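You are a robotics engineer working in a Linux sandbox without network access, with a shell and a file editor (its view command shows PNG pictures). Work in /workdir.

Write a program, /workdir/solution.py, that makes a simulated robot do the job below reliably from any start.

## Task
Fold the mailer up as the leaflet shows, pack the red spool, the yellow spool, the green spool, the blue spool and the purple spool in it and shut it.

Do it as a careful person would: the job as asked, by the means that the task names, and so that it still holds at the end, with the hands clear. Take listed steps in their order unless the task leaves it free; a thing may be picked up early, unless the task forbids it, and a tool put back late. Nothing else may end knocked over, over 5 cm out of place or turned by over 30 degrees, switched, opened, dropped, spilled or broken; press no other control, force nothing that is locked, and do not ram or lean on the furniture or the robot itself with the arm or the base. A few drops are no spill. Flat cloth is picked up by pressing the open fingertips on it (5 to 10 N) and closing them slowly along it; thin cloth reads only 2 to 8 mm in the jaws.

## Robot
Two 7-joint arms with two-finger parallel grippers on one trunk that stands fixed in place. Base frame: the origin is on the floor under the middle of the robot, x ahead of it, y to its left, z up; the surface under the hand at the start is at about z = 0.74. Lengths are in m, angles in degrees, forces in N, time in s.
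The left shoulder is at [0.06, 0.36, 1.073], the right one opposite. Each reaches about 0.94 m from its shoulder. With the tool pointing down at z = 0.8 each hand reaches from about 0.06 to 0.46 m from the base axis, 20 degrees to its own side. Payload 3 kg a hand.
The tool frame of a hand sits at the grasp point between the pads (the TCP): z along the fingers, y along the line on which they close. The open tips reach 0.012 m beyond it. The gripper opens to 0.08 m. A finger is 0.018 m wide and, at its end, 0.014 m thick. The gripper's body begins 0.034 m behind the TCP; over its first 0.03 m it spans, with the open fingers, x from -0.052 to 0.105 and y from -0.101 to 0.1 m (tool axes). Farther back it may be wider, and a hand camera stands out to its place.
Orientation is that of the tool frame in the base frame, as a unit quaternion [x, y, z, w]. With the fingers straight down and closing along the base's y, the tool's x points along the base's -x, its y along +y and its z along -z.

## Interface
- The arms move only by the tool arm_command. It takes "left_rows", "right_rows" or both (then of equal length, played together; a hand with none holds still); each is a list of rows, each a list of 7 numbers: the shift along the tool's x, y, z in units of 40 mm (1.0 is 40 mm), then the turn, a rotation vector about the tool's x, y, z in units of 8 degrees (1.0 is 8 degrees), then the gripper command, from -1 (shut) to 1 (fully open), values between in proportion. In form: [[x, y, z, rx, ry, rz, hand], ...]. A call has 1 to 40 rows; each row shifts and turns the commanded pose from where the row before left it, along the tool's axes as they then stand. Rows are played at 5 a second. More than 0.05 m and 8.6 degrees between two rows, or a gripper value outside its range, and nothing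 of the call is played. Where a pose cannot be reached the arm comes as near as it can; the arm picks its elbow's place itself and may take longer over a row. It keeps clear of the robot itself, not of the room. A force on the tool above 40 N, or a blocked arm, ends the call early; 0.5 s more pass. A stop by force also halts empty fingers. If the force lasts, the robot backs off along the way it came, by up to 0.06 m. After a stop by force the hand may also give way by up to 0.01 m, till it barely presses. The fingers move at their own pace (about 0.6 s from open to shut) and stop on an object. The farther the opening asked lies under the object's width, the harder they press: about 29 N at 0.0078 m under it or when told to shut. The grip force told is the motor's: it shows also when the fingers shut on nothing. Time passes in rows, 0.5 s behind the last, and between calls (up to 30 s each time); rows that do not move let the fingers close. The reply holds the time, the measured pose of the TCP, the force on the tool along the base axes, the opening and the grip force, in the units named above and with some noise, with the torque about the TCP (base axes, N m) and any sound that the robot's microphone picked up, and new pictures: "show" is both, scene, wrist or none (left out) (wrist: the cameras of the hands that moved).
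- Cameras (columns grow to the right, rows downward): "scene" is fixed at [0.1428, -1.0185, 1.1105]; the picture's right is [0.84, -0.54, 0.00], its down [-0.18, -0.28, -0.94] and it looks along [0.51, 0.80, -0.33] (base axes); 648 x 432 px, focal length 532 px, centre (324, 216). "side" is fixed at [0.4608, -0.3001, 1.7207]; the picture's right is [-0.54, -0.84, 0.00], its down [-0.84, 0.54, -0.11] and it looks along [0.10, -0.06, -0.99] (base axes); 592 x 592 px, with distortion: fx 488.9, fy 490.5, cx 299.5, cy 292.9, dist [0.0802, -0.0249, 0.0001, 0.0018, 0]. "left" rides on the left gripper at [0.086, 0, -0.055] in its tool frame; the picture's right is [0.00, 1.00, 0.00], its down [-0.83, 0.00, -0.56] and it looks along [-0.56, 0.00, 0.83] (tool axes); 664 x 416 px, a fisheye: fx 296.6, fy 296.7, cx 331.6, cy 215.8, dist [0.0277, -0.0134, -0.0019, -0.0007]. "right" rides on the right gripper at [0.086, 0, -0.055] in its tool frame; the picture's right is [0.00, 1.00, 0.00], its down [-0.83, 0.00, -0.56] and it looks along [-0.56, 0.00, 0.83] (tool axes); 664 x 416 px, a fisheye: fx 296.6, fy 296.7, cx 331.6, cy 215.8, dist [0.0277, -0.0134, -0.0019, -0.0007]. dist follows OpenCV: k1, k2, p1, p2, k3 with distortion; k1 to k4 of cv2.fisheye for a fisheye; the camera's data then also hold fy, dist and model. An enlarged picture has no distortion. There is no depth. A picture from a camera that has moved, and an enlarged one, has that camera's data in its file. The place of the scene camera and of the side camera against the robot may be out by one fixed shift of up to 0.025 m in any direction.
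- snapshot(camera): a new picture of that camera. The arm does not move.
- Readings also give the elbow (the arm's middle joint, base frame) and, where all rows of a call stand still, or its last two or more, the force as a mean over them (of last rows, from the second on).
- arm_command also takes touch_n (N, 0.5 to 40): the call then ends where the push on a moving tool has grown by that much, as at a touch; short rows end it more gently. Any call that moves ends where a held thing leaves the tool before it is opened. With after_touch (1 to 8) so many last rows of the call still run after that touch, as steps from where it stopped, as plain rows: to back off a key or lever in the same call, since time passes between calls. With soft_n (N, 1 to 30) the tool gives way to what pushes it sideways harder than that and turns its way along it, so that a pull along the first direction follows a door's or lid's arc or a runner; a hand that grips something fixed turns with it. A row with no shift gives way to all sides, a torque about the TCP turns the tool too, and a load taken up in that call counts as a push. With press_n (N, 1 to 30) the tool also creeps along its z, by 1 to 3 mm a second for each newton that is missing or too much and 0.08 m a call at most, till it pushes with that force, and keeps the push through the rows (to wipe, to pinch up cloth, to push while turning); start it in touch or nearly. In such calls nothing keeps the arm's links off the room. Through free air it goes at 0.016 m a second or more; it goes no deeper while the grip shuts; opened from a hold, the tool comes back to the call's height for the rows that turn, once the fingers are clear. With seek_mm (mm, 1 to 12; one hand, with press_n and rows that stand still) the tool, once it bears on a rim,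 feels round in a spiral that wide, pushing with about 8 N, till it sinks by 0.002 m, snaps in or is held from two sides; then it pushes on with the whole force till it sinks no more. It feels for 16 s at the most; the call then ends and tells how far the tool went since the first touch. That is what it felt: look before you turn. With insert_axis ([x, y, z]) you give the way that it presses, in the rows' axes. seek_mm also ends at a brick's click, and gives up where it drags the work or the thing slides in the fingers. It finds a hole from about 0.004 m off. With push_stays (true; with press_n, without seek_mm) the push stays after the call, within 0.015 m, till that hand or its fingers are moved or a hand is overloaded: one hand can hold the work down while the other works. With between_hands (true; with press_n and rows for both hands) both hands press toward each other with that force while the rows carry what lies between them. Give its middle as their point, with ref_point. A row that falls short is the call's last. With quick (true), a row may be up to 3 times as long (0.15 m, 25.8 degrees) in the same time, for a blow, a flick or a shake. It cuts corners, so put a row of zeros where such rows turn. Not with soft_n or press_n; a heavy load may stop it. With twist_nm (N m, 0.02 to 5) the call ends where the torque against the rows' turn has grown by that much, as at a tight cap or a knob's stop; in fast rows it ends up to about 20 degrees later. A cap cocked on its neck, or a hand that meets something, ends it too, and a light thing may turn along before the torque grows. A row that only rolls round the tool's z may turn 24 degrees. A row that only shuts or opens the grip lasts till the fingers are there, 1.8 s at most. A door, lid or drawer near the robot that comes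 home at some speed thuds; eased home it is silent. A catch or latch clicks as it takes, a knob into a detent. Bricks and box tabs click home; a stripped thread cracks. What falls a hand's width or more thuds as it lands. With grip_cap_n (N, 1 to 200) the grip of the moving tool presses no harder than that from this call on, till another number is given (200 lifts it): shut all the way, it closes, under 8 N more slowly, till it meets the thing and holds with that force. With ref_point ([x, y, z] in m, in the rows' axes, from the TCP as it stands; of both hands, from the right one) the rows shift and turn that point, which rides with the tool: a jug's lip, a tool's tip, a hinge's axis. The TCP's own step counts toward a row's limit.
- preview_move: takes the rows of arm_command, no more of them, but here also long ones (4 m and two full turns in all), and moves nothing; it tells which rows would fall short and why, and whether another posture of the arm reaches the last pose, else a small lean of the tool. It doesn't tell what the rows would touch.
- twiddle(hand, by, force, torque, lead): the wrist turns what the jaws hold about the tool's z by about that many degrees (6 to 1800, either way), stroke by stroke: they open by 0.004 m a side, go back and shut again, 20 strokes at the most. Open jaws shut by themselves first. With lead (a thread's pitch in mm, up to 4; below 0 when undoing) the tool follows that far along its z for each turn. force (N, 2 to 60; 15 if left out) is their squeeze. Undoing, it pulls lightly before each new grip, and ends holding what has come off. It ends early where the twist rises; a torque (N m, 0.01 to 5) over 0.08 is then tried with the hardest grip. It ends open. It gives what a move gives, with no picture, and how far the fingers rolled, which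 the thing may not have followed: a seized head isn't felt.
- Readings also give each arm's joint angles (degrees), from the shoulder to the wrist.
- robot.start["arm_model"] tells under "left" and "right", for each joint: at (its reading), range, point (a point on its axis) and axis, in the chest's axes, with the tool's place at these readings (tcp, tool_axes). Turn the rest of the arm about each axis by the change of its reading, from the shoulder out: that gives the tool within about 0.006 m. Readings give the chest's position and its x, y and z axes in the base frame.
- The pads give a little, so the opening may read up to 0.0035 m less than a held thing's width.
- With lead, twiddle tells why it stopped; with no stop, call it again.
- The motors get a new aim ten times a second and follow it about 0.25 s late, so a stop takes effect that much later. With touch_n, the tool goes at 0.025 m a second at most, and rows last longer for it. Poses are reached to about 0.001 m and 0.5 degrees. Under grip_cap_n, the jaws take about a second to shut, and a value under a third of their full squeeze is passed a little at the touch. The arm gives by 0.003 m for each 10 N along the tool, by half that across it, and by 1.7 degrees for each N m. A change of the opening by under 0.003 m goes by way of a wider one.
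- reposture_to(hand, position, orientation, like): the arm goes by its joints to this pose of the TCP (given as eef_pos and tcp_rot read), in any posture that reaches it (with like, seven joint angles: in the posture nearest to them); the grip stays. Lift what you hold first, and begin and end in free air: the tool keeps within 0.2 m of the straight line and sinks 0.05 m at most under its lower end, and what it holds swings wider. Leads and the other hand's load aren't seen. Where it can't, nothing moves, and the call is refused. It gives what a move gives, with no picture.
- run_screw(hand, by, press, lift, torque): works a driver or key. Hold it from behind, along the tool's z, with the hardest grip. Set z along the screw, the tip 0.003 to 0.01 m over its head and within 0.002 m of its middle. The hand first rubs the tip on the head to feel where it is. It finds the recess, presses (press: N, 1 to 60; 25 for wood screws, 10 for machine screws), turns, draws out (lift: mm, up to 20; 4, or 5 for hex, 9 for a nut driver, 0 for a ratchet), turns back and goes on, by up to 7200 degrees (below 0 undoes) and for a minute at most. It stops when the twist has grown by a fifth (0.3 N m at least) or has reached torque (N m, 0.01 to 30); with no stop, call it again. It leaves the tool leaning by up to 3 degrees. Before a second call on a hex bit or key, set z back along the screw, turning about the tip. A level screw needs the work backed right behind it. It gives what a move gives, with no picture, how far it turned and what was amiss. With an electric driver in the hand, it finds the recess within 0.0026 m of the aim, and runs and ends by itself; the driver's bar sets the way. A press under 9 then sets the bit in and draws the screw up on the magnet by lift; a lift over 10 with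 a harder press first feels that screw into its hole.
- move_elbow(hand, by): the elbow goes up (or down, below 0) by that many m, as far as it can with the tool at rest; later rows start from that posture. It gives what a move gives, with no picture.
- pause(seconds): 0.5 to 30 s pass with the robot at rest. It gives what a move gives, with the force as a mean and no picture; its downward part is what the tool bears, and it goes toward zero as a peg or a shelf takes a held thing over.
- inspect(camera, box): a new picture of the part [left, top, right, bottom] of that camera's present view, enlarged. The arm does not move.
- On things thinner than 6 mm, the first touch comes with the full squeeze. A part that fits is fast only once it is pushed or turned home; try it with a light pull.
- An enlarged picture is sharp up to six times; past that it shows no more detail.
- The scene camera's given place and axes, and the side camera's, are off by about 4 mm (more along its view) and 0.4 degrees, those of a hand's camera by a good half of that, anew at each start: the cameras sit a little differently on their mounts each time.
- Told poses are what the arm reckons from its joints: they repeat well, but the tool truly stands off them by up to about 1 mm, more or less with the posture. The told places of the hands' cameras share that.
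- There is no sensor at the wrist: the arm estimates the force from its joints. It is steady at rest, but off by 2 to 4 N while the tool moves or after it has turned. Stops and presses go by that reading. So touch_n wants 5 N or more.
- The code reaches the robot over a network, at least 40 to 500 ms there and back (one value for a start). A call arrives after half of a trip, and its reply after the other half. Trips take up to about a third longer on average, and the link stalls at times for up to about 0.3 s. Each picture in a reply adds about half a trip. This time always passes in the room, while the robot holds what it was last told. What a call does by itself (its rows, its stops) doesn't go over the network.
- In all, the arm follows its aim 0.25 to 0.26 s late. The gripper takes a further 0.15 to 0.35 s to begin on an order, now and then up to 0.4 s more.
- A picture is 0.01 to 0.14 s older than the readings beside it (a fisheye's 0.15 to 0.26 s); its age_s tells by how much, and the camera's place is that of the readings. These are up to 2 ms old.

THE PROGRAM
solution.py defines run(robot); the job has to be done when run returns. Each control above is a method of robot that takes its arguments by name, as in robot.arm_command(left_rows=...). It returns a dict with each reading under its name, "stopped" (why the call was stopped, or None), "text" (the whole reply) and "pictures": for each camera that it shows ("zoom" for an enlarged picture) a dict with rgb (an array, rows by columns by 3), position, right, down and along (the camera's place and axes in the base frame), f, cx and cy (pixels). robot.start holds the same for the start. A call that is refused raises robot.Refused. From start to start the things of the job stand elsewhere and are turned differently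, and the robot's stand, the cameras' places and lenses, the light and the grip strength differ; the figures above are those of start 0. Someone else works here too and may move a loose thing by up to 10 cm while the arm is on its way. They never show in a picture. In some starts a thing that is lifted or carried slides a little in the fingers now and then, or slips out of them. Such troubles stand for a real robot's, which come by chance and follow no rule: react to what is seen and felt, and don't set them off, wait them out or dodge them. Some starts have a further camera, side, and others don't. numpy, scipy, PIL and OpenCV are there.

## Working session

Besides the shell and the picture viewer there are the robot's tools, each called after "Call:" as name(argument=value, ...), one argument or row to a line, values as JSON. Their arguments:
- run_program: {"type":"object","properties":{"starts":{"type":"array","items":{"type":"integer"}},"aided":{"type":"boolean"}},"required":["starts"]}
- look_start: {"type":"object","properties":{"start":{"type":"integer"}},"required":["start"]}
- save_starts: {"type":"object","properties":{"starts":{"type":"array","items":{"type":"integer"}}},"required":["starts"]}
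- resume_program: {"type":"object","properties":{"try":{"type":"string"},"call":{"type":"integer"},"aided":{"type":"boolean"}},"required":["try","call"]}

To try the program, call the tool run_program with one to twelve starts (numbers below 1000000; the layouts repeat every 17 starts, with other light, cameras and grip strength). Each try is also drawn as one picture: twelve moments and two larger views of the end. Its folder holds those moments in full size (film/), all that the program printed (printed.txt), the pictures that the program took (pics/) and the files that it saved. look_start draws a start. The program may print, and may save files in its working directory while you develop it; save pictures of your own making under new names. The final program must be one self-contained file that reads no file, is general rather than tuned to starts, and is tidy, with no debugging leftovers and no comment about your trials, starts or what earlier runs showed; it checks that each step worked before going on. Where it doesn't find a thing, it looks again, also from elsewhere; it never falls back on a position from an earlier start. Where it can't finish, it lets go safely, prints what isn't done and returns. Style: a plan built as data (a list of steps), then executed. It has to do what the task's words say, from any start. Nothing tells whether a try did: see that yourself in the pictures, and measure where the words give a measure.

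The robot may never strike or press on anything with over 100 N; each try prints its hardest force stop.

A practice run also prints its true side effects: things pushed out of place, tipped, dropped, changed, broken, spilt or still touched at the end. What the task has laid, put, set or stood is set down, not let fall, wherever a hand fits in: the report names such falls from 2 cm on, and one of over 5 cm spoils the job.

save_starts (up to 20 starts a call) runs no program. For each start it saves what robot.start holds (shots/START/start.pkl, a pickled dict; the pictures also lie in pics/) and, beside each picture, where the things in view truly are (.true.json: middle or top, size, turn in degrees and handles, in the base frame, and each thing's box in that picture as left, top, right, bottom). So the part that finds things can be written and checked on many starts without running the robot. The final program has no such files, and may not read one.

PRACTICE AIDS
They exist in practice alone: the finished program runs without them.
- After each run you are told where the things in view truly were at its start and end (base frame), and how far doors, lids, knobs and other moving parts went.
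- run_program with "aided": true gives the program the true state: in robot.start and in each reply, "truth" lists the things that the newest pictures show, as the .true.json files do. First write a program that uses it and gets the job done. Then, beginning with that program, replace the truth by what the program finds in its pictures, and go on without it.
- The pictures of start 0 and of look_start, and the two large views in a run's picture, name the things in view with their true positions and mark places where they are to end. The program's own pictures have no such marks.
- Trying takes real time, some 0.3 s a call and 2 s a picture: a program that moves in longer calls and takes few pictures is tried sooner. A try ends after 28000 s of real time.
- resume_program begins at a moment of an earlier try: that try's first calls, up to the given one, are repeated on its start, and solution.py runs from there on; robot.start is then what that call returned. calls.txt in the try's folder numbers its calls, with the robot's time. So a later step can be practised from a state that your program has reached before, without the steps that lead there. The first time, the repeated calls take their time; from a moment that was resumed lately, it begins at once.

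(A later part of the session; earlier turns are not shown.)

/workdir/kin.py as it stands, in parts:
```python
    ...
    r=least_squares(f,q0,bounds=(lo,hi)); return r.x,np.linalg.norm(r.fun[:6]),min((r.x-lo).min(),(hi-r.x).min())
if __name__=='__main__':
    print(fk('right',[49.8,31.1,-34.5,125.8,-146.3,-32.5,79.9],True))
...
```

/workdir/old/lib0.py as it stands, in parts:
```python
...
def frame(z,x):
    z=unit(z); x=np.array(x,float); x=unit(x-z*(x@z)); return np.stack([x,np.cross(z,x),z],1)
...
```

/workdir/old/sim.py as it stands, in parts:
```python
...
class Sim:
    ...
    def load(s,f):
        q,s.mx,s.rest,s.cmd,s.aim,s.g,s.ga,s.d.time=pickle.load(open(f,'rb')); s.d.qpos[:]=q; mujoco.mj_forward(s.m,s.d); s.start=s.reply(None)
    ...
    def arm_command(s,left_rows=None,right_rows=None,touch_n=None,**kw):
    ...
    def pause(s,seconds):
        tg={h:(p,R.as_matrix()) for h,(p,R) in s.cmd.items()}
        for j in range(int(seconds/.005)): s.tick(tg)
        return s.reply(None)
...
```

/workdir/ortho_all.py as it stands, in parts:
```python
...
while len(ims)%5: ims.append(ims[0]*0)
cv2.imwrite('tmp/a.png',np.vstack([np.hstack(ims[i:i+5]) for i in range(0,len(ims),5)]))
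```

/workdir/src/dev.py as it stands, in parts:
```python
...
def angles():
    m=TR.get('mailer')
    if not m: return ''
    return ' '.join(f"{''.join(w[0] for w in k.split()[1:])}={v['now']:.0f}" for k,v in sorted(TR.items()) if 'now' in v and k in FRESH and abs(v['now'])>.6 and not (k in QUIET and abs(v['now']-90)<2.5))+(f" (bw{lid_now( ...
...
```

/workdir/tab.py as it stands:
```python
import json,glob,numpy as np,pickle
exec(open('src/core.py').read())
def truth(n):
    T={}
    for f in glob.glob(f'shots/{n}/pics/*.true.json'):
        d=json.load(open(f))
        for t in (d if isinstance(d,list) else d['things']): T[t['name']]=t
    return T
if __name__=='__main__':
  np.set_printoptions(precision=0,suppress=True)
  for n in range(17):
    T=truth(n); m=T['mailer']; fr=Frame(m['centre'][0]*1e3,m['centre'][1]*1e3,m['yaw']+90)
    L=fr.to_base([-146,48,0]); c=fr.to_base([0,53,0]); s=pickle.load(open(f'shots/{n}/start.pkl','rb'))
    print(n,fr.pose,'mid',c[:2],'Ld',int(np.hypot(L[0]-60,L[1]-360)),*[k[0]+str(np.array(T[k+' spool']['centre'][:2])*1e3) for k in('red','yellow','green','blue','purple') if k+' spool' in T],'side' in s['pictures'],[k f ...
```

```bash
cd /workdir && rm src/lib.py && cat > src/core.py <<'E'
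"""Fold a flat mailer into a box, pack five spools in it and shut it.

Lengths are in mm and angles in degrees. Heights are told from the table.
"""
from collections import namedtuple

import cv2
import numpy as np
from scipy.spatial.transform import Rotation

HANDS = ("left", "right")
OTHER = {"left": "right", "right": "left"}
SIDE = {"left": -1, "right": 1}
SHOULDER = {"left": (60, 360), "right": (60, -360)}
POSTURE = {"left": [40, 40, 0, 105, 0, 35, 0], "right": [0, 20, 0, 130, 0, 30, -45]}
NEAREST, FARTHEST = 300, 783          # reach from a shoulder with the fingers down
TABLE_Z = 740.0
TIP = 12.0                            # the fingertips stand this far beyond the TCP
FINGER_HALF = 9.0                     # half a finger's width
FINGER = 14.5                         # a finger's thickness at its end
FAST, BRISK, EASY, SLOW = 40.0, 22.0, 12.0, 4.5    # mm a row
ACROSS, UP = np.array([1.0, 0, 0]), np.array([0, 0, 1.0])


class Trouble(Exception):
    """A step could not be done."""


# ---------------------------------------------------------------- geometry

def cos(a):
    return np.cos(np.radians(a))


def sin(a):
    return np.sin(np.radians(a))


def wrap(a):
    return (a + 180) % 360 - 180


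def unit(vectors):
    return vectors / np.maximum(np.linalg.norm(vectors, axis=-1, keepdims=True), 1e-9)


def apart(p, q):
    """Distance along the table."""
    return np.hypot(p[0] - q[0], p[1] - q[1])


def turn(vector):
    return cv2.Rodrigues(np.radians(np.array(vector, float)))[0]


def tool_axes(yaw, lean):
    """Fingers down, turned by yaw from 'camera toward the robot', the wrist leaning along lean."""
    return turn([-lean[1], lean[0], 0]) @ turn(yaw * UP) @ np.diag([-1.0, 1.0, -1.0])


def aim(tip, yaw=0.0, lean=(0.0, 0.0), opening=0.0, pace=FAST):
    """An aim for a hand: the point between its fingertips, its yaw, lean and opening, and the pace."""
    return np.array([*tip, yaw, *lean, opening, pace], float)


def aim_along(tip, axes, near_yaw, opening, pace=FAST):
    """The aim with these tool axes; of its equal yaws, the one nearest to near_yaw."""
    back = -axes[:, 2]
    lean = unit(back[:2]) * np.degrees(np.arctan2(np.hypot(*back[:2]), back[2]))
    x = turn([lean[1], -lean[0], 0]) @ axes[:, 0]
    yaw = near_yaw + wrap(np.degrees(np.arctan2(-x[1], -x[0])) - near_yaw)
    return aim(tip, yaw, lean, opening, pace)


def changed(a, z=None, opening=None, pace=None):
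    a = a.copy()
    for index, value in ((2, z), (6, opening), (7, pace)):
        if value is not None:
            a[index] = value
    return a


def tcp_of(a):
    axes = tool_axes(a[3], a[4:6])
    return a[:3] - TIP * axes[:, 2], axes


def reaches(hand, point):
    distance = apart(point, SHOULDER[hand])
    return (NEAREST < distance) & (distance < FARTHEST)


class Frame:
    """The mailer's own axes: from the middle of its floor, y toward the lid, x to the right."""

    def __init__(self, x, y, heading):
        self.pose = np.array([x, y, heading], float)
        self.heading = heading
        self.origin = np.array([x, y, 0.0])
        self.axes = turn((heading - 90) * UP)

    def to_base(self, points):
        return self.origin + np.asarray(points, float) @ self.axes.T

    def from_base(self, points):
        return (points - self.origin) @ self.axes

    def aim(self, point, yaw, lean=(0, 0), opening=0.0, pace=FAST, contact=(0, 0)):
        """The aim that puts the fingertips' point contact (told for the upright hand) at point.

        The hand's camera stands toward the mailer's front at yaw 0, and to its right at yaw 90.
        """
        lean = self.axes[:2, :2] @ lean
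        offset = turn([-lean[1], lean[0], 0]) @ self.axes @ [*contact, 0]
        return aim(self.to_base(point) - offset, self.heading + yaw, lean, opening, pace)


# ---------------------------------------------------------------- the arms

class Arms:
    """Turns lists of aims into rows, and keeps the newest readings."""

    def __init__(self, robot):
        self.robot = robot
        self.reading = dict(robot.start)
        self.aim = {hand: aim([0, 0, 0], 55 * SIDE[hand], opening=self.opening(hand)) for hand in HANDS}
        self.trim(*HANDS)

    def note(self, reply):
        self.reading.update(reply)
        return reply

    def opening(self, hand):
        return 1000 * self.reading[hand + "_opening"]

    def force(self, hand):
        return np.array(self.reading[hand + "_wrist_force"])

    def measured(self, hand):
        """Where the hand is, as an aim."""
        axes = Rotation.from_quat(self.reading[hand + "_tcp_rot"]).as_matrix()
        tip = 1000 * np.array(self.reading[hand + "_eef_pos"]) + TIP * axes[:, 2] - TABLE_Z * UP
        return aim_along(tip, axes, self.aim[hand][3], self.aim[hand][6])

    def trim(self, *hands):
        """In free air: take the measured pose as the commanded one, which cancels drift."""
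        for hand in hands:
            self.aim[hand] = self.measured(hand)

    def move(self, paths):
        """Play {hand: [aim, ...]} together."""
        tracks = {hand: [self.aim[hand]] for hand in paths}
        for i in range(max(map(len, paths.values()))):
            goals = {hand: path[min(i, len(path) - 1)] for hand, path in paths.items()}
            count = max(self.row_count(tracks[hand][-1], goals[hand]) for hand in paths)
            for hand in paths:
                between = np.linspace(tracks[hand][-1], goals[hand], count + 1)[1:]
                tracks[hand] += [changed(a, opening=goals[hand][6]) for a in between]
        for first in range(0, max(map(len, tracks.values())) - 1, 40):
            parts = {hand: track[first:first + 41] for hand, track in tracks.items()}
            rows = {hand + "_rows": self.rows(part) for hand, part in parts.items()}
            reply = self.note(self.robot.arm_command(**rows))
            if reply["stopped"] or "out of reach" in reply["text"]:
                self.trim(*(HANDS if reply["stopped"] else parts))
                raise Trouble(reply["stopped"] or "a pose is out of reach")
            for hand, part in parts.items():
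                self.aim[hand] = changed(part[-1], pace=FAST)

    def go(self, hand, *aims):
        self.move({hand: aims})

    def travel(self, goals, over):
        """Take {hand: aim} there through free air, crossing no lower than over."""
        paths = {}
        for hand, goal in goals.items():
            now = self.aim[hand]
            paths[hand] = [changed(now, z=max(over, now[2])), changed(goal, z=max(over, goal[2]), pace=FAST), goal]
        self.move(paths)
        self.trim(*goals)

    @staticmethod
    def row_count(a, b):
        rows = max(1, np.linalg.norm(b[:3] - a[:3]) / b[7], np.linalg.norm(b[3:6] - a[3:6]) / 7.6)
        return int(np.ceil(rows))

    @staticmethod
    def rows(track):
        rows = []
        for a, b in zip(track, track[1:]):
            (p, axes), (q, next_axes) = tcp_of(a), tcp_of(b)
            twist = Rotation.from_matrix(axes.T @ next_axes).as_rotvec(degrees=True)
            rows.append([float(v) for v in (*axes.T @ (q - p) / 40, *twist / 8, np.clip(b[6] / 40 - 1, -1, 1))])
        return rows

    def flipped(self, hand):
        return abs(self.reading[hand + "_joint angles"][4]) > 85

    def unwind(self, hand):
        """In free air: turn a wrist that has flipped over back to its usual side."""
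        self.note(self.robot.reposture_to(hand=hand, position=self.reading[hand + "_eef_pos"],
                                          orientation=self.reading[hand + "_tcp_rot"], like=POSTURE[hand]))
        self.trim(hand)

    def wait(self, seconds):
        self.note(self.robot.pause(seconds=seconds))

E
cat > src/model.py <<'E'

# ---------------------------------------------------------------- the mailer's shape

CARD = 2.8            # its thickness
Panel = namedtuple("Panel", "parent crease out outline")    # in the flat blank, in the mailer's axes


def mirrored(*right_half):
    return [*right_half, *((-x, y) for x, y in reversed(right_half))]


def side_panels(hand):
    s, side = SIDE[hand], hand + " side"
    panels = {
        "side": ("floor", (91.5, 0), (1, 0), [(91.5, -63.2), (136.5, -63.2), (136.5, 63.2), (91.5, 63.2)]),
        "back ear": (side, (0, 63.2), (0, 1), [(94.6, 63.2), (134.7, 63.2), (134.7, 95.5), (125, 115), (94.6, 115)]),
        "front ear": (side, (0, -63.2), (0, -1),
                      [(94.6, -122.6), (125, -122.6), (134.7, -102.5), (134.7, -63.2), (94.6, -63.2)]),
        "wing": ("lid", (87, 0), (1, 0), [(87, 117.5), (95, 119), (110, 134), (124.3, 158), (124.3, 213), (87, 227)]),
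    }
    return {f"{hand} {name}": Panel(parent, *(np.multiply(points, (s, 1)) for points in shape))
            for name, (parent, *shape) in panels.items()}


PANELS = {
    "floor": Panel(None, None, None, mirrored((91.5, -66.5), (91.5, 66.5))),
    "front wall": Panel("floor", (0, -66.5), (0, -1), mirrored((93, -111.6), (93, -66.5))),
    "wall top": Panel("front wall", (0, -111.6), (0, -1), mirrored((88.5, -118.5), (88.5, -111.6))),
    "inner wall": Panel("wall top", (0, -118.5), (0, -1),
                        mirrored((33, -162), (34, -165), (67, -165), (68, -162), (86, -162), (88.5, -118.5))),
    "back wall": Panel("floor", (0, 66.5), (0, 1), mirrored((93, 66.5), (93, 112))),
    "lid": Panel("back wall", (0, 112), (0, 1), mirrored((87, 112), (87, 235))),
    "flap": Panel("lid", (0, 235), (0, 1), mirrored((82.5, 235), (71, 271))),
    **side_panels("left"),
    **side_panels("right"),
}
MIDDLE = np.array([0, 53.0, 0])       # of the flat blank

E
cat > src/fold.py <<'E'

# ---------------------------------------------------------------- folding the tray

OVER_TRAY, OVER_LID = 65, 215         # safe heights for the fingertips


def hold(job, hand, x, y, other, lean=12):
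    """Press the card on the table with one hand, while the other hand goes to the aim other."""
    s = SIDE[hand]
    over = job.frame.aim((s * x, y, 12), 90 * s, (lean * s, 0), pace=BRISK, contact=(FINGER_HALF * s, 0))
    job.arms.travel({hand: over, OTHER[hand]: other}, OVER_TRAY)
    job.arms.go(hand, changed(over, z=over[2] - 17, pace=SLOW))


def fold_side(job, hand):
    """Catch the side's edge with a fingertip, lift it, then get under it and push it well past upright."""
    arms, s, name, length = job.arms, SIDE[hand], hand + " side", 45

    def at(out, z, pace=EASY):
        return job.frame.aim((s * (91.5 + out), 0, z), 90 * s, pace=pace, contact=(-s * FINGER_HALF, 0))

    hold(job, OTHER[hand], 55, 0, at(length + 7, OVER_TRAY, FAST))
    job.look(hand, loose=[name])
    if job.angles[name] < 15:
        arms.travel({hand: at(length + 7, 6, BRISK)}, 0)
        bite = length - 5
        arms.go(hand, at(length + 4, -0.3, SLOW),
                *(at(bite * cos(a), bite * sin(a) - 0.3, SLOW) for a in (0, *range(0, 56, 5))),
                *(at((length + 5) * cos(a), length * sin(a) - 5) for a in (43, 27)))
    arms.go(hand, at(length + 5, 3),
            *(at((length - 2) * cos(a), length * sin(a) - 10) for a in range(20, 91, 10)),
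            *(at(35 * cos(a) + 1.4 * sin(a), 1.4 + 35 * sin(a) - 1.4 * cos(a)) for a in np.linspace(97, 142, 7)))
    arms.wait(4)
    arms.go(hand, *(at(35 * cos(a), 35 * sin(a)) for a in (120, 100, 80, 50)), at(length, OVER_TRAY, FAST))
    job.look(hand, loose=[name], expect={name: 79})
    job.require(job.angles[name] > 45, f"the {name} doesn't stand")


def fold_ear(job, hand, end):
    """Sweep an ear round its corner, pushing it low down so that the side stays upright."""
    arms, s, name = job.arms, SIDE[hand], f"{hand} {end} ear"
    e, follow, away, sweep, rest = {"back": (1, 0, 17, 165, 90), "front": (-1, 50, 8, 124, 60)}[end]

    def at(a, z=14, pace=EASY, radius=33):
        inward, outward = radius * sin(a) - 1.4 * cos(a), radius * cos(a) + 1.4 * sin(a)
        turned = np.clip(a, 0, follow)
        corner = turn(s * e * turned * UP) @ [s * FINGER_HALF * np.clip((a - turned - 90) / 20, -1, 1), -e * FINGER, 0]
        lean = s * np.interp(a, [70, 130], [15, 0]), e * away
        return job.frame.aim((s * (91.5 - inward), e * (63.2 + outward), z), s * (90 + e * turned), lean,
                             pace=pace, contact=corner[:2])

    hold(job, OTHER[hand], 68, 0, at(-35, OVER_TRAY + 5, FAST, 45))
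    job.look(hand)
    arms.go(hand, at(-35, pace=BRISK, radius=45), *(at(a) for a in (0, 20, 45, 70, 90, 110, 130, 150) if a < sweep),
            at(sweep))
    if end == "back":
        arms.wait(2)
    arms.go(hand, *(at(a) for a in (140, 110, 70, 45) if a < sweep), at(45, OVER_TRAY + 5, FAST))
    job.look(hand, loose=[name], expect={name: rest})
    job.require(job.angles[name] > rest - 30, f"the {name} isn't folded in")


def lift_front(job):
    """Lift the blank's front edge once, so that it stays off the table."""
    arms, length = job.arms, 95.5

    def at(out, z, pace=SLOW):
        return job.frame.aim((-15, -66.5 - out, z), -90, pace=pace, contact=(0, FINGER))

    hold(job, "right", 60, 35, at(length + 8, OVER_TRAY, FAST), lean=0)
    job.look("left", loose=["front wall"])
    if job.angles["front wall"] < 6:
        arms.travel({"left": at(length + 7, 6, BRISK)}, 0)
        arc = [(length - 5 - 0.08 * a, a) for a in (0, *range(0, 61, 3))]
        arms.go("left", at(length + 4, -0.3), *(at(r * cos(a), r * sin(a) - 0.3, 6 if a else SLOW) for r, a in arc),
                *(at((length + 8) * cos(a), length * sin(a) - 5, EASY) for a in (50, 35, 20)),
                at(length + 12, OVER_TRAY, FAST))
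        job.look("left", loose=["front wall"], expect={"front wall": 12, "wall top": 12})
    job.require(job.angles["front wall"] > 6, "the front wall lies flat")


def roll_front(job):
    """Curl the front over the ears with one finger, and pinch the inner wall against the outer one."""
    arms = job.arms

    def leading(y, z, opening=50, pace=8):
        return job.frame.aim((0, y - FINGER - opening / 2, z), -90, opening=opening, pace=pace)

    def trailing(y, z, opening, pace=SLOW):
        return job.frame.aim((0, y + opening / 2, z), -90, opening=opening, pace=pace)

    hold(job, "right", 75, 100, leading(-185, OVER_TRAY, pace=FAST))
    job.look("left")
    curl = (-165, 18), (-157, 20), (-147, 40), (-130, 58), (-114, 68), (-95, 74), (-80, 78), (-66, 79), (-45, 75)
    arms.go("left", leading(-185, 18, pace=BRISK), *(leading(*point) for point in curl))
    job.look(*HANDS, expect={"front wall": 79, "wall top": 46, "inner wall": 12,
                             "left front ear": 88, "right front ear": 88})
    down = (-73, 49, 38), (-72, 40, 38), (-68.5, 28, 38), (-68, 21, 31), (-68, 7, 31)
    arms.go("left", leading(-28, 64, pace=SLOW), leading(-22, 53, pace=SLOW), *(trailing(*point) for point in down))
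    for _ in range(3):
        arms.go("left", *[trailing(-69, 7, 24)] * 3, *[trailing(-65, 6, 0)] * 4)
        if arms.opening("left") < 11.5:
            break
    thickness = arms.opening("left")
    arms.go("left", *[trailing(-78, 9, 30)] * 3, trailing(-78, OVER_TRAY, 30, BRISK))
    job.require(7 < thickness < 11.5, "the inner wall isn't rolled in")


def seat_front(job):
    """Press on the rolled wall till its tabs are home in the floor's slots."""
    arms = job.arms

    def at(z, pace=SLOW):
        return job.frame.aim((0, -62, z), -90, pace=pace)

    arms.travel({"left": at(OVER_TRAY, FAST)}, OVER_TRAY)
    job.look("left", expect={name: 90 for name in TRAY})
    arms.go("left", at(54, EASY), at(38))
    height = arms.measured("left")[2]
    arms.go("left", at(OVER_TRAY, EASY))
    job.require(45 < height < 49.8, "the front wall isn't seated")


TRAY = ["front wall", "wall top", "inner wall",
        *(f"{hand} {name}" for hand in HANDS for name in ("side", "front ear", "back ear"))]


# ---------------------------------------------------------------- folding the lid

def raise_lid(job):
    """Tip the tray by its front wall, so that a finger gets under the lid, and swing the lid up."""
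    arms = job.arms

    def wall(z, opening=0, tilt=0, pace=SLOW):
        point = -40, -67.9 + 4.8 * cos(tilt) - z * sin(tilt), z * cos(tilt) + 4.8 * sin(tilt)
        return job.frame.aim(point, -90, (0, -tilt), opening, pace)

    def under(a, x=56, pace=20):
        point = x, 66.5 + 180 * cos(a) + FINGER * min(1, a / 50), 180 * sin(a)
        return job.frame.aim(point, 90, (38, 0), pace=pace, contact=(-FINGER_HALF, 0))

    arms.travel({"left": wall(70, 34, pace=FAST), "right": under(17, 112, FAST)}, OVER_TRAY)
    job.look("left")
    arms.travel({"left": wall(8, 34, pace=BRISK)}, 0)
    arms.go("left", wall(5, 34), *[wall(5)] * 5, *(wall(5, tilt=a) for a in np.linspace(0, 17, 9)))
    arms.go("right", under(17, pace=EASY))
    arms.move({"right": [under(a) for a in np.linspace(18, 32, 9)],
               "left": [*(wall(5, tilt=a) for a in np.linspace(17, 0, 9)), wall(-5)]})
    arms.go("right", *(under(a) for a in range(35, 101, 5)))
    arms.wait(1.5)
    arms.go("right", *(under(a) for a in range(95, 39, -11)), under(40, 170, FAST))
    arms.go("left", wall(5), *[wall(5, 34)] * 3, wall(70, 34, pace=BRISK))
    view_lid(job, expect={"back wall": 42, "lid": 7})
    job.require(job.angles["back wall"] > 28, "the back wall isn't up")


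def view_lid(job, **options):
    """Look at the open box from both sides."""
    job.arms.travel({hand: job.frame.aim((SIDE[hand] * 170, 70, OVER_LID), SIDE[hand] * 50, opening=60)
                     for hand in HANDS}, 0)
    job.look(*HANDS, loose=["back wall", "lid"], **options)


def lid_axes(back, lid):
    """The middle of the lid's hinge, the way out along the lid, and the way its inside faces."""
    out = np.array([0, cos(back + lid), sin(back + lid)])
    return np.array([0, 66.5 + 45.5 * cos(back), 1.4 + 45.5 * sin(back)]), out, np.cross(ACROSS, out)


class Fold(namedtuple("Fold", "frame point along out inward slant yaw")):
    """A crease in the air: a point of it, its direction, the way out along the flat panel and the way it folds."""

    def aim(self, angle, radius, opening, ahead=0.0, pace=EASY):
        """Jaws astride the panel as it stands at this angle, reaching in at a slant from the crease's end."""
        panel = self.out * cos(angle) + self.inward * sin(angle)
        normal = self.inward * cos(angle) - self.out * sin(angle)
        z = -self.along * cos(self.slant) - panel * sin(self.slant)
        x = panel * cos(self.slant) - self.along * sin(self.slant)
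        tip = self.frame.to_base(self.point + radius * panel + ahead * normal)
        return aim_along(tip, self.frame.axes @ np.c_[x, np.cross(z, x), z], self.yaw, opening, pace)

    def swing(self, start, end):
        return [self.aim(a, 26, 0) for a in np.linspace(start, end, abs(end - start) // 7 + 2)[1:]]


def fold_wings_and_flap(job):
    """Crease the wings and the flap, one hand at a time, while the other hand steadies the lid by a wing."""
    arms = job.arms
    hinge, out, inward = lid_axes(job.angles["back wall"], job.angles["lid"])
    wings = {hand: Fold(job.frame, hinge + 80 * out + 87 * s * ACROSS, out, s * ACROSS, inward, 60, 30 * s)
             for hand, s in SIDE.items()}
    flap = Fold(job.frame, hinge + 123 * out + 48 * ACROSS, ACROSS, out, inward, 55, -20)

    def let_go(hand):
        return [*[wings[hand].aim(0, -16, 34, 9)] * 3, wings[hand].aim(0, 55, 34, 9)]

    arms.move({hand: [wing.aim(0, 70, 60, pace=FAST), wing.aim(0, 26, 60), *[wing.aim(0, 26, 0)] * 5]
               for hand, wing in wings.items()})
    job.require(min(map(arms.opening, HANDS)) > 1, "a wing isn't in the jaws")
    for hand in ("right", "left"):
        wing = wings[hand]
        arms.go(hand, *wing.swing(0, 112))
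        arms.wait(2)
        arms.go(hand, *wing.swing(112, 66), *[wing.aim(66, 26, 25)] * 3, wing.aim(66, 55, 25),
                *(wing.aim(a, 55, 34, 9) for a in np.linspace(66, 0, 10)[1:]),
                wing.aim(0, 25, 34, 9), wing.aim(0, -16, 34, 9, 6), *[wing.aim(0, -16, 9, 3.5)] * 5)
    over = let_go("right")[-1]
    over[:3] += 95 * job.frame.axes @ out
    arms.go("right", *let_go("right"), changed(over, pace=FAST), flap.aim(0, 62, 44, pace=FAST), flap.aim(0, 26, 44),
            *[flap.aim(0, 26, 0)] * 5)
    job.require(arms.opening("right") > 1, "the flap isn't in the jaws")
    arms.go("right", *flap.swing(0, 106))
    arms.go("right", *flap.swing(106, 55))
    arms.go("left", *let_go("left"))
    arms.go("right", *[flap.aim(55, 26, 25)] * 3, flap.aim(55, 75, 25))
    view_lid(job, expect={"left wing": 96, "right wing": 96, "flap": 54})


# ---------------------------------------------------------------- shutting

def shut(job):
    """Swing the lid over with the right hand, tuck the flap in with the left, and press the lid home."""
    arms, jaw_line = job.arms, np.array([-sin(15), cos(15)])

    def behind(back, lid, along, pace=EASY, opening=80):
        """The front finger against the outside of the lid."""
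        hinge, out, inward = lid_axes(back, lid)
        return job.frame.aim(hinge + along * out - 3 * inward + 32 * ACROSS, 105, 25 * jaw_line, opening, pace,
                             contact=-(opening / 2 + FINGER) * jaw_line)

    def astride(ajar, gap, above=0, pace=SLOW):
        """The front finger on the lid, the rear finger gap behind the back wall."""
        z = 48.4 + (68.5 - gap) * np.tan(np.radians(ajar)) + above
        return job.frame.aim((29, gap, z), 105, 25 * jaw_line, 80, pace, contact=-40 * jaw_line)

    def steady(z, pace, y=-68):
        return job.frame.aim((-108, y, z), 0, (0, -37), 80, pace)

    def tuck(ajar, droop, along=27, pace=SLOW):
        y = 66.5 - 123 * cos(ajar) - along * cos(droop) - 1.4 * sin(droop)
        z = 46.9 + 123 * sin(ajar) - along * sin(droop) + 1.4 * cos(droop)
        return job.frame.aim((-15, y, z), 0, (0, -23), 76, pace, contact=(0, FINGER_HALF))

    view_lid(job)
    resting = job.angles["back wall"], job.angles["lid"], 110
    start = behind(*resting, FAST, 0)
    start[:3] += job.frame.axes @ [0, 32, 0]
    arms.travel({"right": changed(start, z=OVER_LID), "left": steady(56, BRISK)}, 85)
    arms.go("left", steady(40, SLOW))
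    arms.go("right", start, *(behind(*stage, 20, 0) for stage in np.linspace(resting, (85, 14, 97), 7)),
            *[behind(85, 14, 97, FAST)] * 3, *(behind(90, lid, 90) for lid in np.linspace(15, 53, 8)))
    arms.go("left", steady(52, SLOW, -72), steady(60, BRISK, -110), job.frame.aim((-15, -112, 75), 0, (0, -23), 76))
    arms.trim("left")
    job.look("left", expect={"back wall": 91, "lid": 50})
    arms.go("right", astride(30, 4), astride(20, 4), astride(20, 0))
    arms.go("left", tuck(21, 0, 42, EASY), *(tuck(21, droop) for droop in range(5, 96, 15)))
    arms.move({"left": [tuck(17, 98, 25), tuck(13, 102, 19)], "right": [astride(16, 0), astride(11, 0)]})
    arms.go("left", job.frame.aim((-15, -100, 60), 0, (0, -23), 76, EASY))
    arms.go("right", astride(10, 3), astride(3, 3))
    job.require(arms.force("right")[2] < 18, "the flap stands on the front wall")
    arms.go("right", astride(0, 4, -2))
    arms.wait(3)
    arms.go("right", astride(0, 6, 10), astride(0, 10, 70, BRISK))
    view_lid(job, expect={"back wall": 88, "lid": 92, "flap": 88})
    job.require(job.angles["back wall"] + job.angles["lid"] > 175, "the lid stands ajar")

E
cat > dry.py <<'E'
# dry run of the folding steps: records aims, checks IK and footprint
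import sys,pickle,numpy as np
from kin import *
for f in ('model','fold'): exec(open(f'src/{f}.py').read())
class FA(Arms):
    def __init__(s): s.aim={h:aim([470,-200-200*SIDE[h],100],90*SIDE[h]) for h in HANDS}; s.rec=[]; s.tag=''
    def trim(s,*h): pass
    def wait(s,t): s.rec.append((s.tag,None,t))
    def opening(s,h): return 9
    def force(s,h): return np.zeros(3)
    def measured(s,h): return s.aim[h]
    def move(s,paths):
        for i in range(max(map(len, paths.values()))):
            g={h:p[min(i,len(p)-1)] for h,p in paths.items()}; n=max(s.row_count(s.aim[h],g[h]) for h in g)
            tr={h:np.linspace(s.aim[h],g[h],n+1)[1:] for h in g}
            for k in range(n):
                for h in g: s.aim[h]=changed(tr[h][k],opening=g[h][6],pace=FAST)
                s.rec.append((s.tag,dict(s.aim),.2))
        s.rec.append((s.tag,None,.8))
class FJ:
    def __init__(s,fr): s.frame=fr; s.arms=FA(); s.angles={k:0 for k in PANELS}
    def look(s,*h,loose=(),expect={}): s.angles.update(expect)
    def require(s,*a): pass
def dry(pose):
    j=FJ(Frame(*pose))
    for f,*a in [(fold_side,'right'),(fold_side,'left'),(fold_ear,'left','back'),(fold_ear,'left','front'),(fold_ear,'right','back'),(fold_ear,'right','front'),(lift_front,),(roll_front,),(seat_front,),(raise_lid,),(fold_wings_and_flap,),(shut,)]:
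        j.arms.tag=f.__name__+' '+' '.join(a); f(j,*a)
    return j
def boxes(o): return [((-9,9),(-o/2-14.5,o/2+14.5),(-6,12)),((-10,10),(-o/2-25,o/2+25),(-34,-24)),((-22,22),(-100,100),(-95,-34)),((-52,-28),(-30,30),(-80,-45)),((70,105),(-17,17),(-75,-45)),((-45,45),(-45,45),(-280,-100))]
def pts(a):
    p,R=tcp_of(a); return p+np.vstack([np.array(np.meshgrid(*[np.linspace(*r,3) for r in b])).reshape(3,-1).T for b in boxes(a[6])])@R.T
if __name__=='__main__':
    j=dry((500,-200,0)); tags=list(dict.fromkeys(r[0] for r in j.arms.rec))
    import cv2
    im=np.full((350,400,3),255,'u1')
    for t in tags:
        P=j.frame.from_base(np.vstack([pts(r[1][h]) for r in j.arms.rec if r[0]==t and r[1] for h in HANDS]))
        lo=P[P[:,2]<28]; mid=P[P[:,2]<50]; k=np.argmax(P[:,1]-.3*P[:,2])
        print(t,round(sum(r[2] for r in j.arms.rec if r[0]==t)),'s <28',lo.min(0)[:2],lo.max(0)[:2],'<50',mid.min(0)[:2],mid.max(0)[:2],'leaf',P[k])
        for Q,c in((mid,(255,150,0)),(lo,(0,0,255))):
            for q in Q: cv2.circle(im,(int(200+q[0]/2),int(190-q[1]/2)),1,c,-1)
    for p in PANELS.values(): cv2.polylines(im,[np.int32(np.array(p.outline)*[.5,-.5]+[200,190])],True,(0,0,0))
    cv2.imwrite('tmp/a.png',cv2.resize(im,None,fx=1.5,fy=1.5))
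    for pose in ((445,-200,0),(480,-200,0),(530,-200,0),(530,-250,0),(500,-300,0),(480,-300,0),(500,-260,-10),(445,-200,10)):
        j=dry(pose); out=[]
        for h in HANDS:
            D=[]
            for t,a,_ in j.arms.rec:
                if a:
                    p,R=tcp_of(a[h]); v=p-210*R[:,2]-[*SHOULDER[h],333]; ax=v@R[:,2]; D.append((np.hypot(np.linalg.norm(v-ax*R[:,2])-88,ax),t))
            out+=[h,f'{min(D)[0]:.0f} {min(D)[1]}',f'{max(D)[0]:.0f} {max(D)[1]}']
        print(pose,*out)
E
python3 dry.py; python3 -c "
from tab import *
import os
print({k for n in os.listdir('shots') for k in truth(n)})"
```

```text
fold_side right 21 s <28 [-59. -15.] [162.  15.] <50 [-164. -100.] [173. 100.] leaf [-77. 100.  37.]
fold_side left 21 s <28 [-162.  -15.] [59. 15.] <50 [-173. -100.] [164. 100.] leaf [ 77. 100.  37.]
fold_ear left back 13 s <28 [-156.  -15.] [ 72. 223.] <50 [-246. -100.] [177. 231.] leaf [-171.  239.   72.]
fold_ear left front 11 s <28 [-140. -130.] [72. 14.] <50 [-247. -219.] [177. 100.] leaf [-122.  227.  128.]
fold_ear right back 14 s <28 [-72. -14.] [156. 223.] <50 [-177. -100.] [246. 231.] leaf [171. 239.  72.]
fold_ear right front 11 s <28 [ -72. -130.] [140.  15.] <50 [-177. -219.] [247. 100.] leaf [122. 227. 128.]
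lift_front  14 s <28 [ -24. -198.] [60. 50.] <50 [ -72. -282.] [ 73. 135.] leaf [ 29. 135.  41.]
roll_front  20 s <28 [  -9. -264.] [ 79. 114.] <50 [ -10. -264.] [184. 200.] leaf [ 97. 200.  37.]
seat_front  5 s <28 [57. 86.] [ 79. 114.] <50 [ -9. -76.] [184. 200.] leaf [ 97. 200.  37.]
raise_lid  27 s <28 [ -62. -174.] [237. 261.] <50 [ -62. -174.] [246. 261.] leaf [165. 344.  70.]
{'mailer back wall', 'mailer lid', 'mailer wall top', 'yellow spool', 'folded blue t-shirt', 'red spool', 'green spool', 'mailer left side', 'mailer', 'mailer right front ear', 'folded yellow t-shirt', 'mailer right back ear', 'mailer left lid wing', 'purple spool', 'mailer inside', 'mailer left front ear', 'mailer front wall', 'dobby lag', 'mailer right lid wing', 'blue spool', 'mailer lid flap', 'mailer left back ear', 'mailer inner wall', 'mailer right side'}Traceback (most recent call last):
  File "/workdir/dry.py", line 39, in <module>
    print(t,round(sum(r[2] for r in j.arms.rec if r[0]==t)),'s <28',lo.min(0)[:2],lo.max(0)[:2],'<50',mid.min(0)[:2],mid.max(0)[:2],'leaf',P[k])
                                                                    ~~~~~~^^^
    return umr_minimum(a, axis, None, out, keepdims, initial, where)
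ValueError: zero-size array to reduction operation minimum which has no identity
```

View /workdir/tmp/a.png

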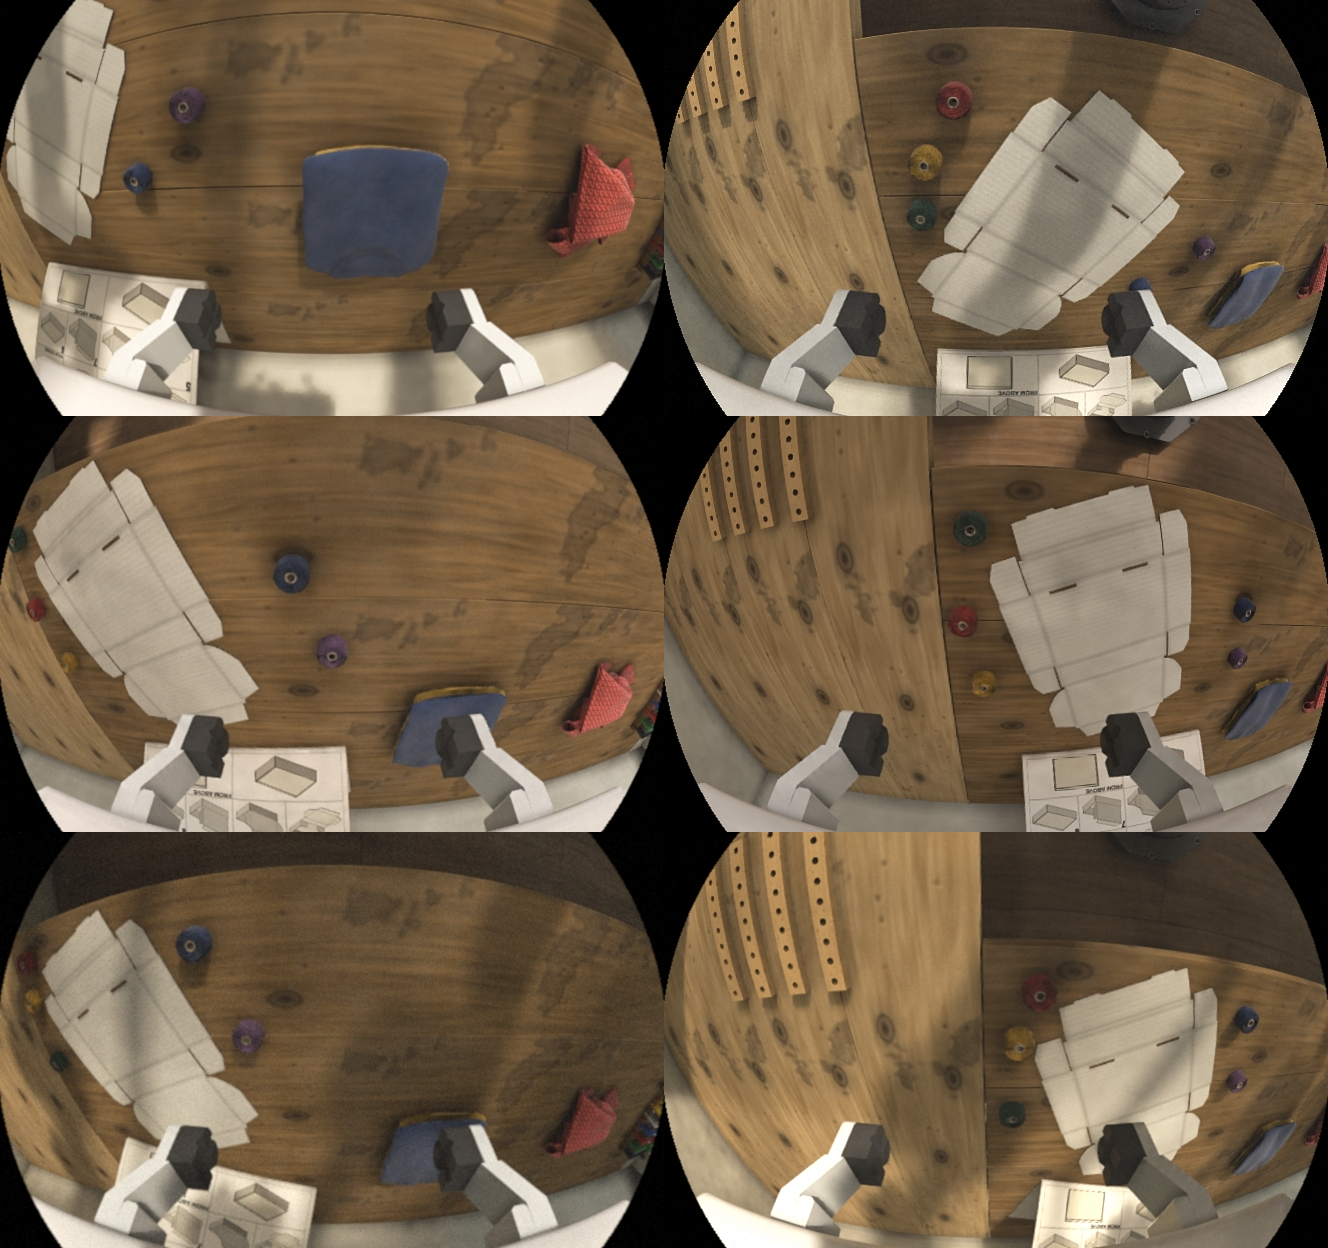

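```bash
cd /workdir && sed -i 's/lo=P\[P\[:,2\]<28\]; mid=P\[P\[:,2\]<50\]/P=np.vstack([P,[0,0,0]]); lo=P[P[:,2]<28]; mid=P[P[:,2]<50]/' dry.py && python3 dry.py | tail -10
```

```text
fold_wings_and_flap  65 s <28 [0. 0.] [0. 0.] <50 [-285.    0.] [285. 243.] leaf [179. 430. 342.]
shut  36 s <28 [-125. -187.] [16. 97.] <50 [-162. -228.] [ 37. 153.] leaf [ 15. 356. 161.]
(445, -200, 0) left 371 fold_ear left front 635 fold_ear left back right 167 fold_ear right front 654 fold_wings_and_flap 
(480, -200, 0) left 390 fold_ear left front 660 fold_ear left back right 200 fold_ear right front 688 fold_wings_and_flap 
(530, -200, 0) left 421 fold_ear left front 697 fold_ear left back right 248 fold_ear right front 738 fold_wings_and_flap 
(530, -250, 0) left 458 fold_side right 730 fold_ear left back right 254 fold_ear right front 743 fold_wings_and_flap 
(500, -300, 0) left 458 fold_side right 744 fold_ear left back right 232 fold_ear right front 721 fold_wings_and_flap 
(480, -300, 0) left 458 fold_side right 732 fold_wings_and_flap  right 213 fold_ear right front 701 fold_wings_and_flap 
(500, -260, -10) left 452 fold_ear left front 737 fold_wings_and_flap  right 196 fold_ear right front 684 fold_wings_and_flap 
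(445, -200, 10) left 380 fold_ear left front 621 fold_wings_and_flap  right 196 fold_ear right front 683 fold_wings_and_flap 
```

```bash
cd /workdir && cat > tmp/o2.py <<'E'
import sys; sys.path.insert(0,'.')
from tab import *
def proj(c,P):
    q=((P+TABLE_Z*UP)/1e3-c['position'])@np.array([c['right'],c['down'],c['along']]).T
    r=np.hypot(q[...,0],q[...,1]); t=np.arctan2(r,q[...,2]); d=t*(1+sum(k*t**(2*i+2) for i,k in enumerate(c['dist'])))
    uv=q[...,:2]*(d/r)[...,None]*[c['f'],c['fy']]+[c['cx'],c['cy']]; uv[t>1.15]=-9; return uv.astype('f')
ims=[]
for n in (1,2,3,4,5,7,8,12,14):
    s=pickle.load(open(f'shots/{n}/start.pkl','rb')); S=3.
    y,x=np.meshgrid(np.arange(250,-700,-S),np.arange(1000,200,-S)); P=np.stack([x,y,0*x],-1); o=[]
    for h in HANDS:
        c=s['pictures'][h]; a=cv2.remap(np.ascontiguousarray(c['rgb'][...,::-1]),proj(c,P),None,cv2.INTER_LINEAR)
        for X in range(200,1001,100): cv2.line(a,(0,int((1000-X)/S)),(999 if X%200==0 else 10,int((1000-X)/S)),(0,160,160),1); cv2.putText(a,str(X),(0,int((1000-X)/S)),0,.35,(0,255,255))
        for Y in (0,-200,-400,-600): cv2.line(a,(int((250-Y)/S),0),(int((250-Y)/S),999),(0,160,160),1)
        cv2.putText(a,str(n)+h[0],(250,20),0,.7,(0,255,255),2); o.append(a)
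    ims.append(np.hstack(o))
cv2.imwrite('tmp/a.png',np.vstack([np.hstack(ims[i:i+3]) for i in range(0,len(ims),3)]))
E
python3 tmp/o2.py
```

```text
(no output)
```

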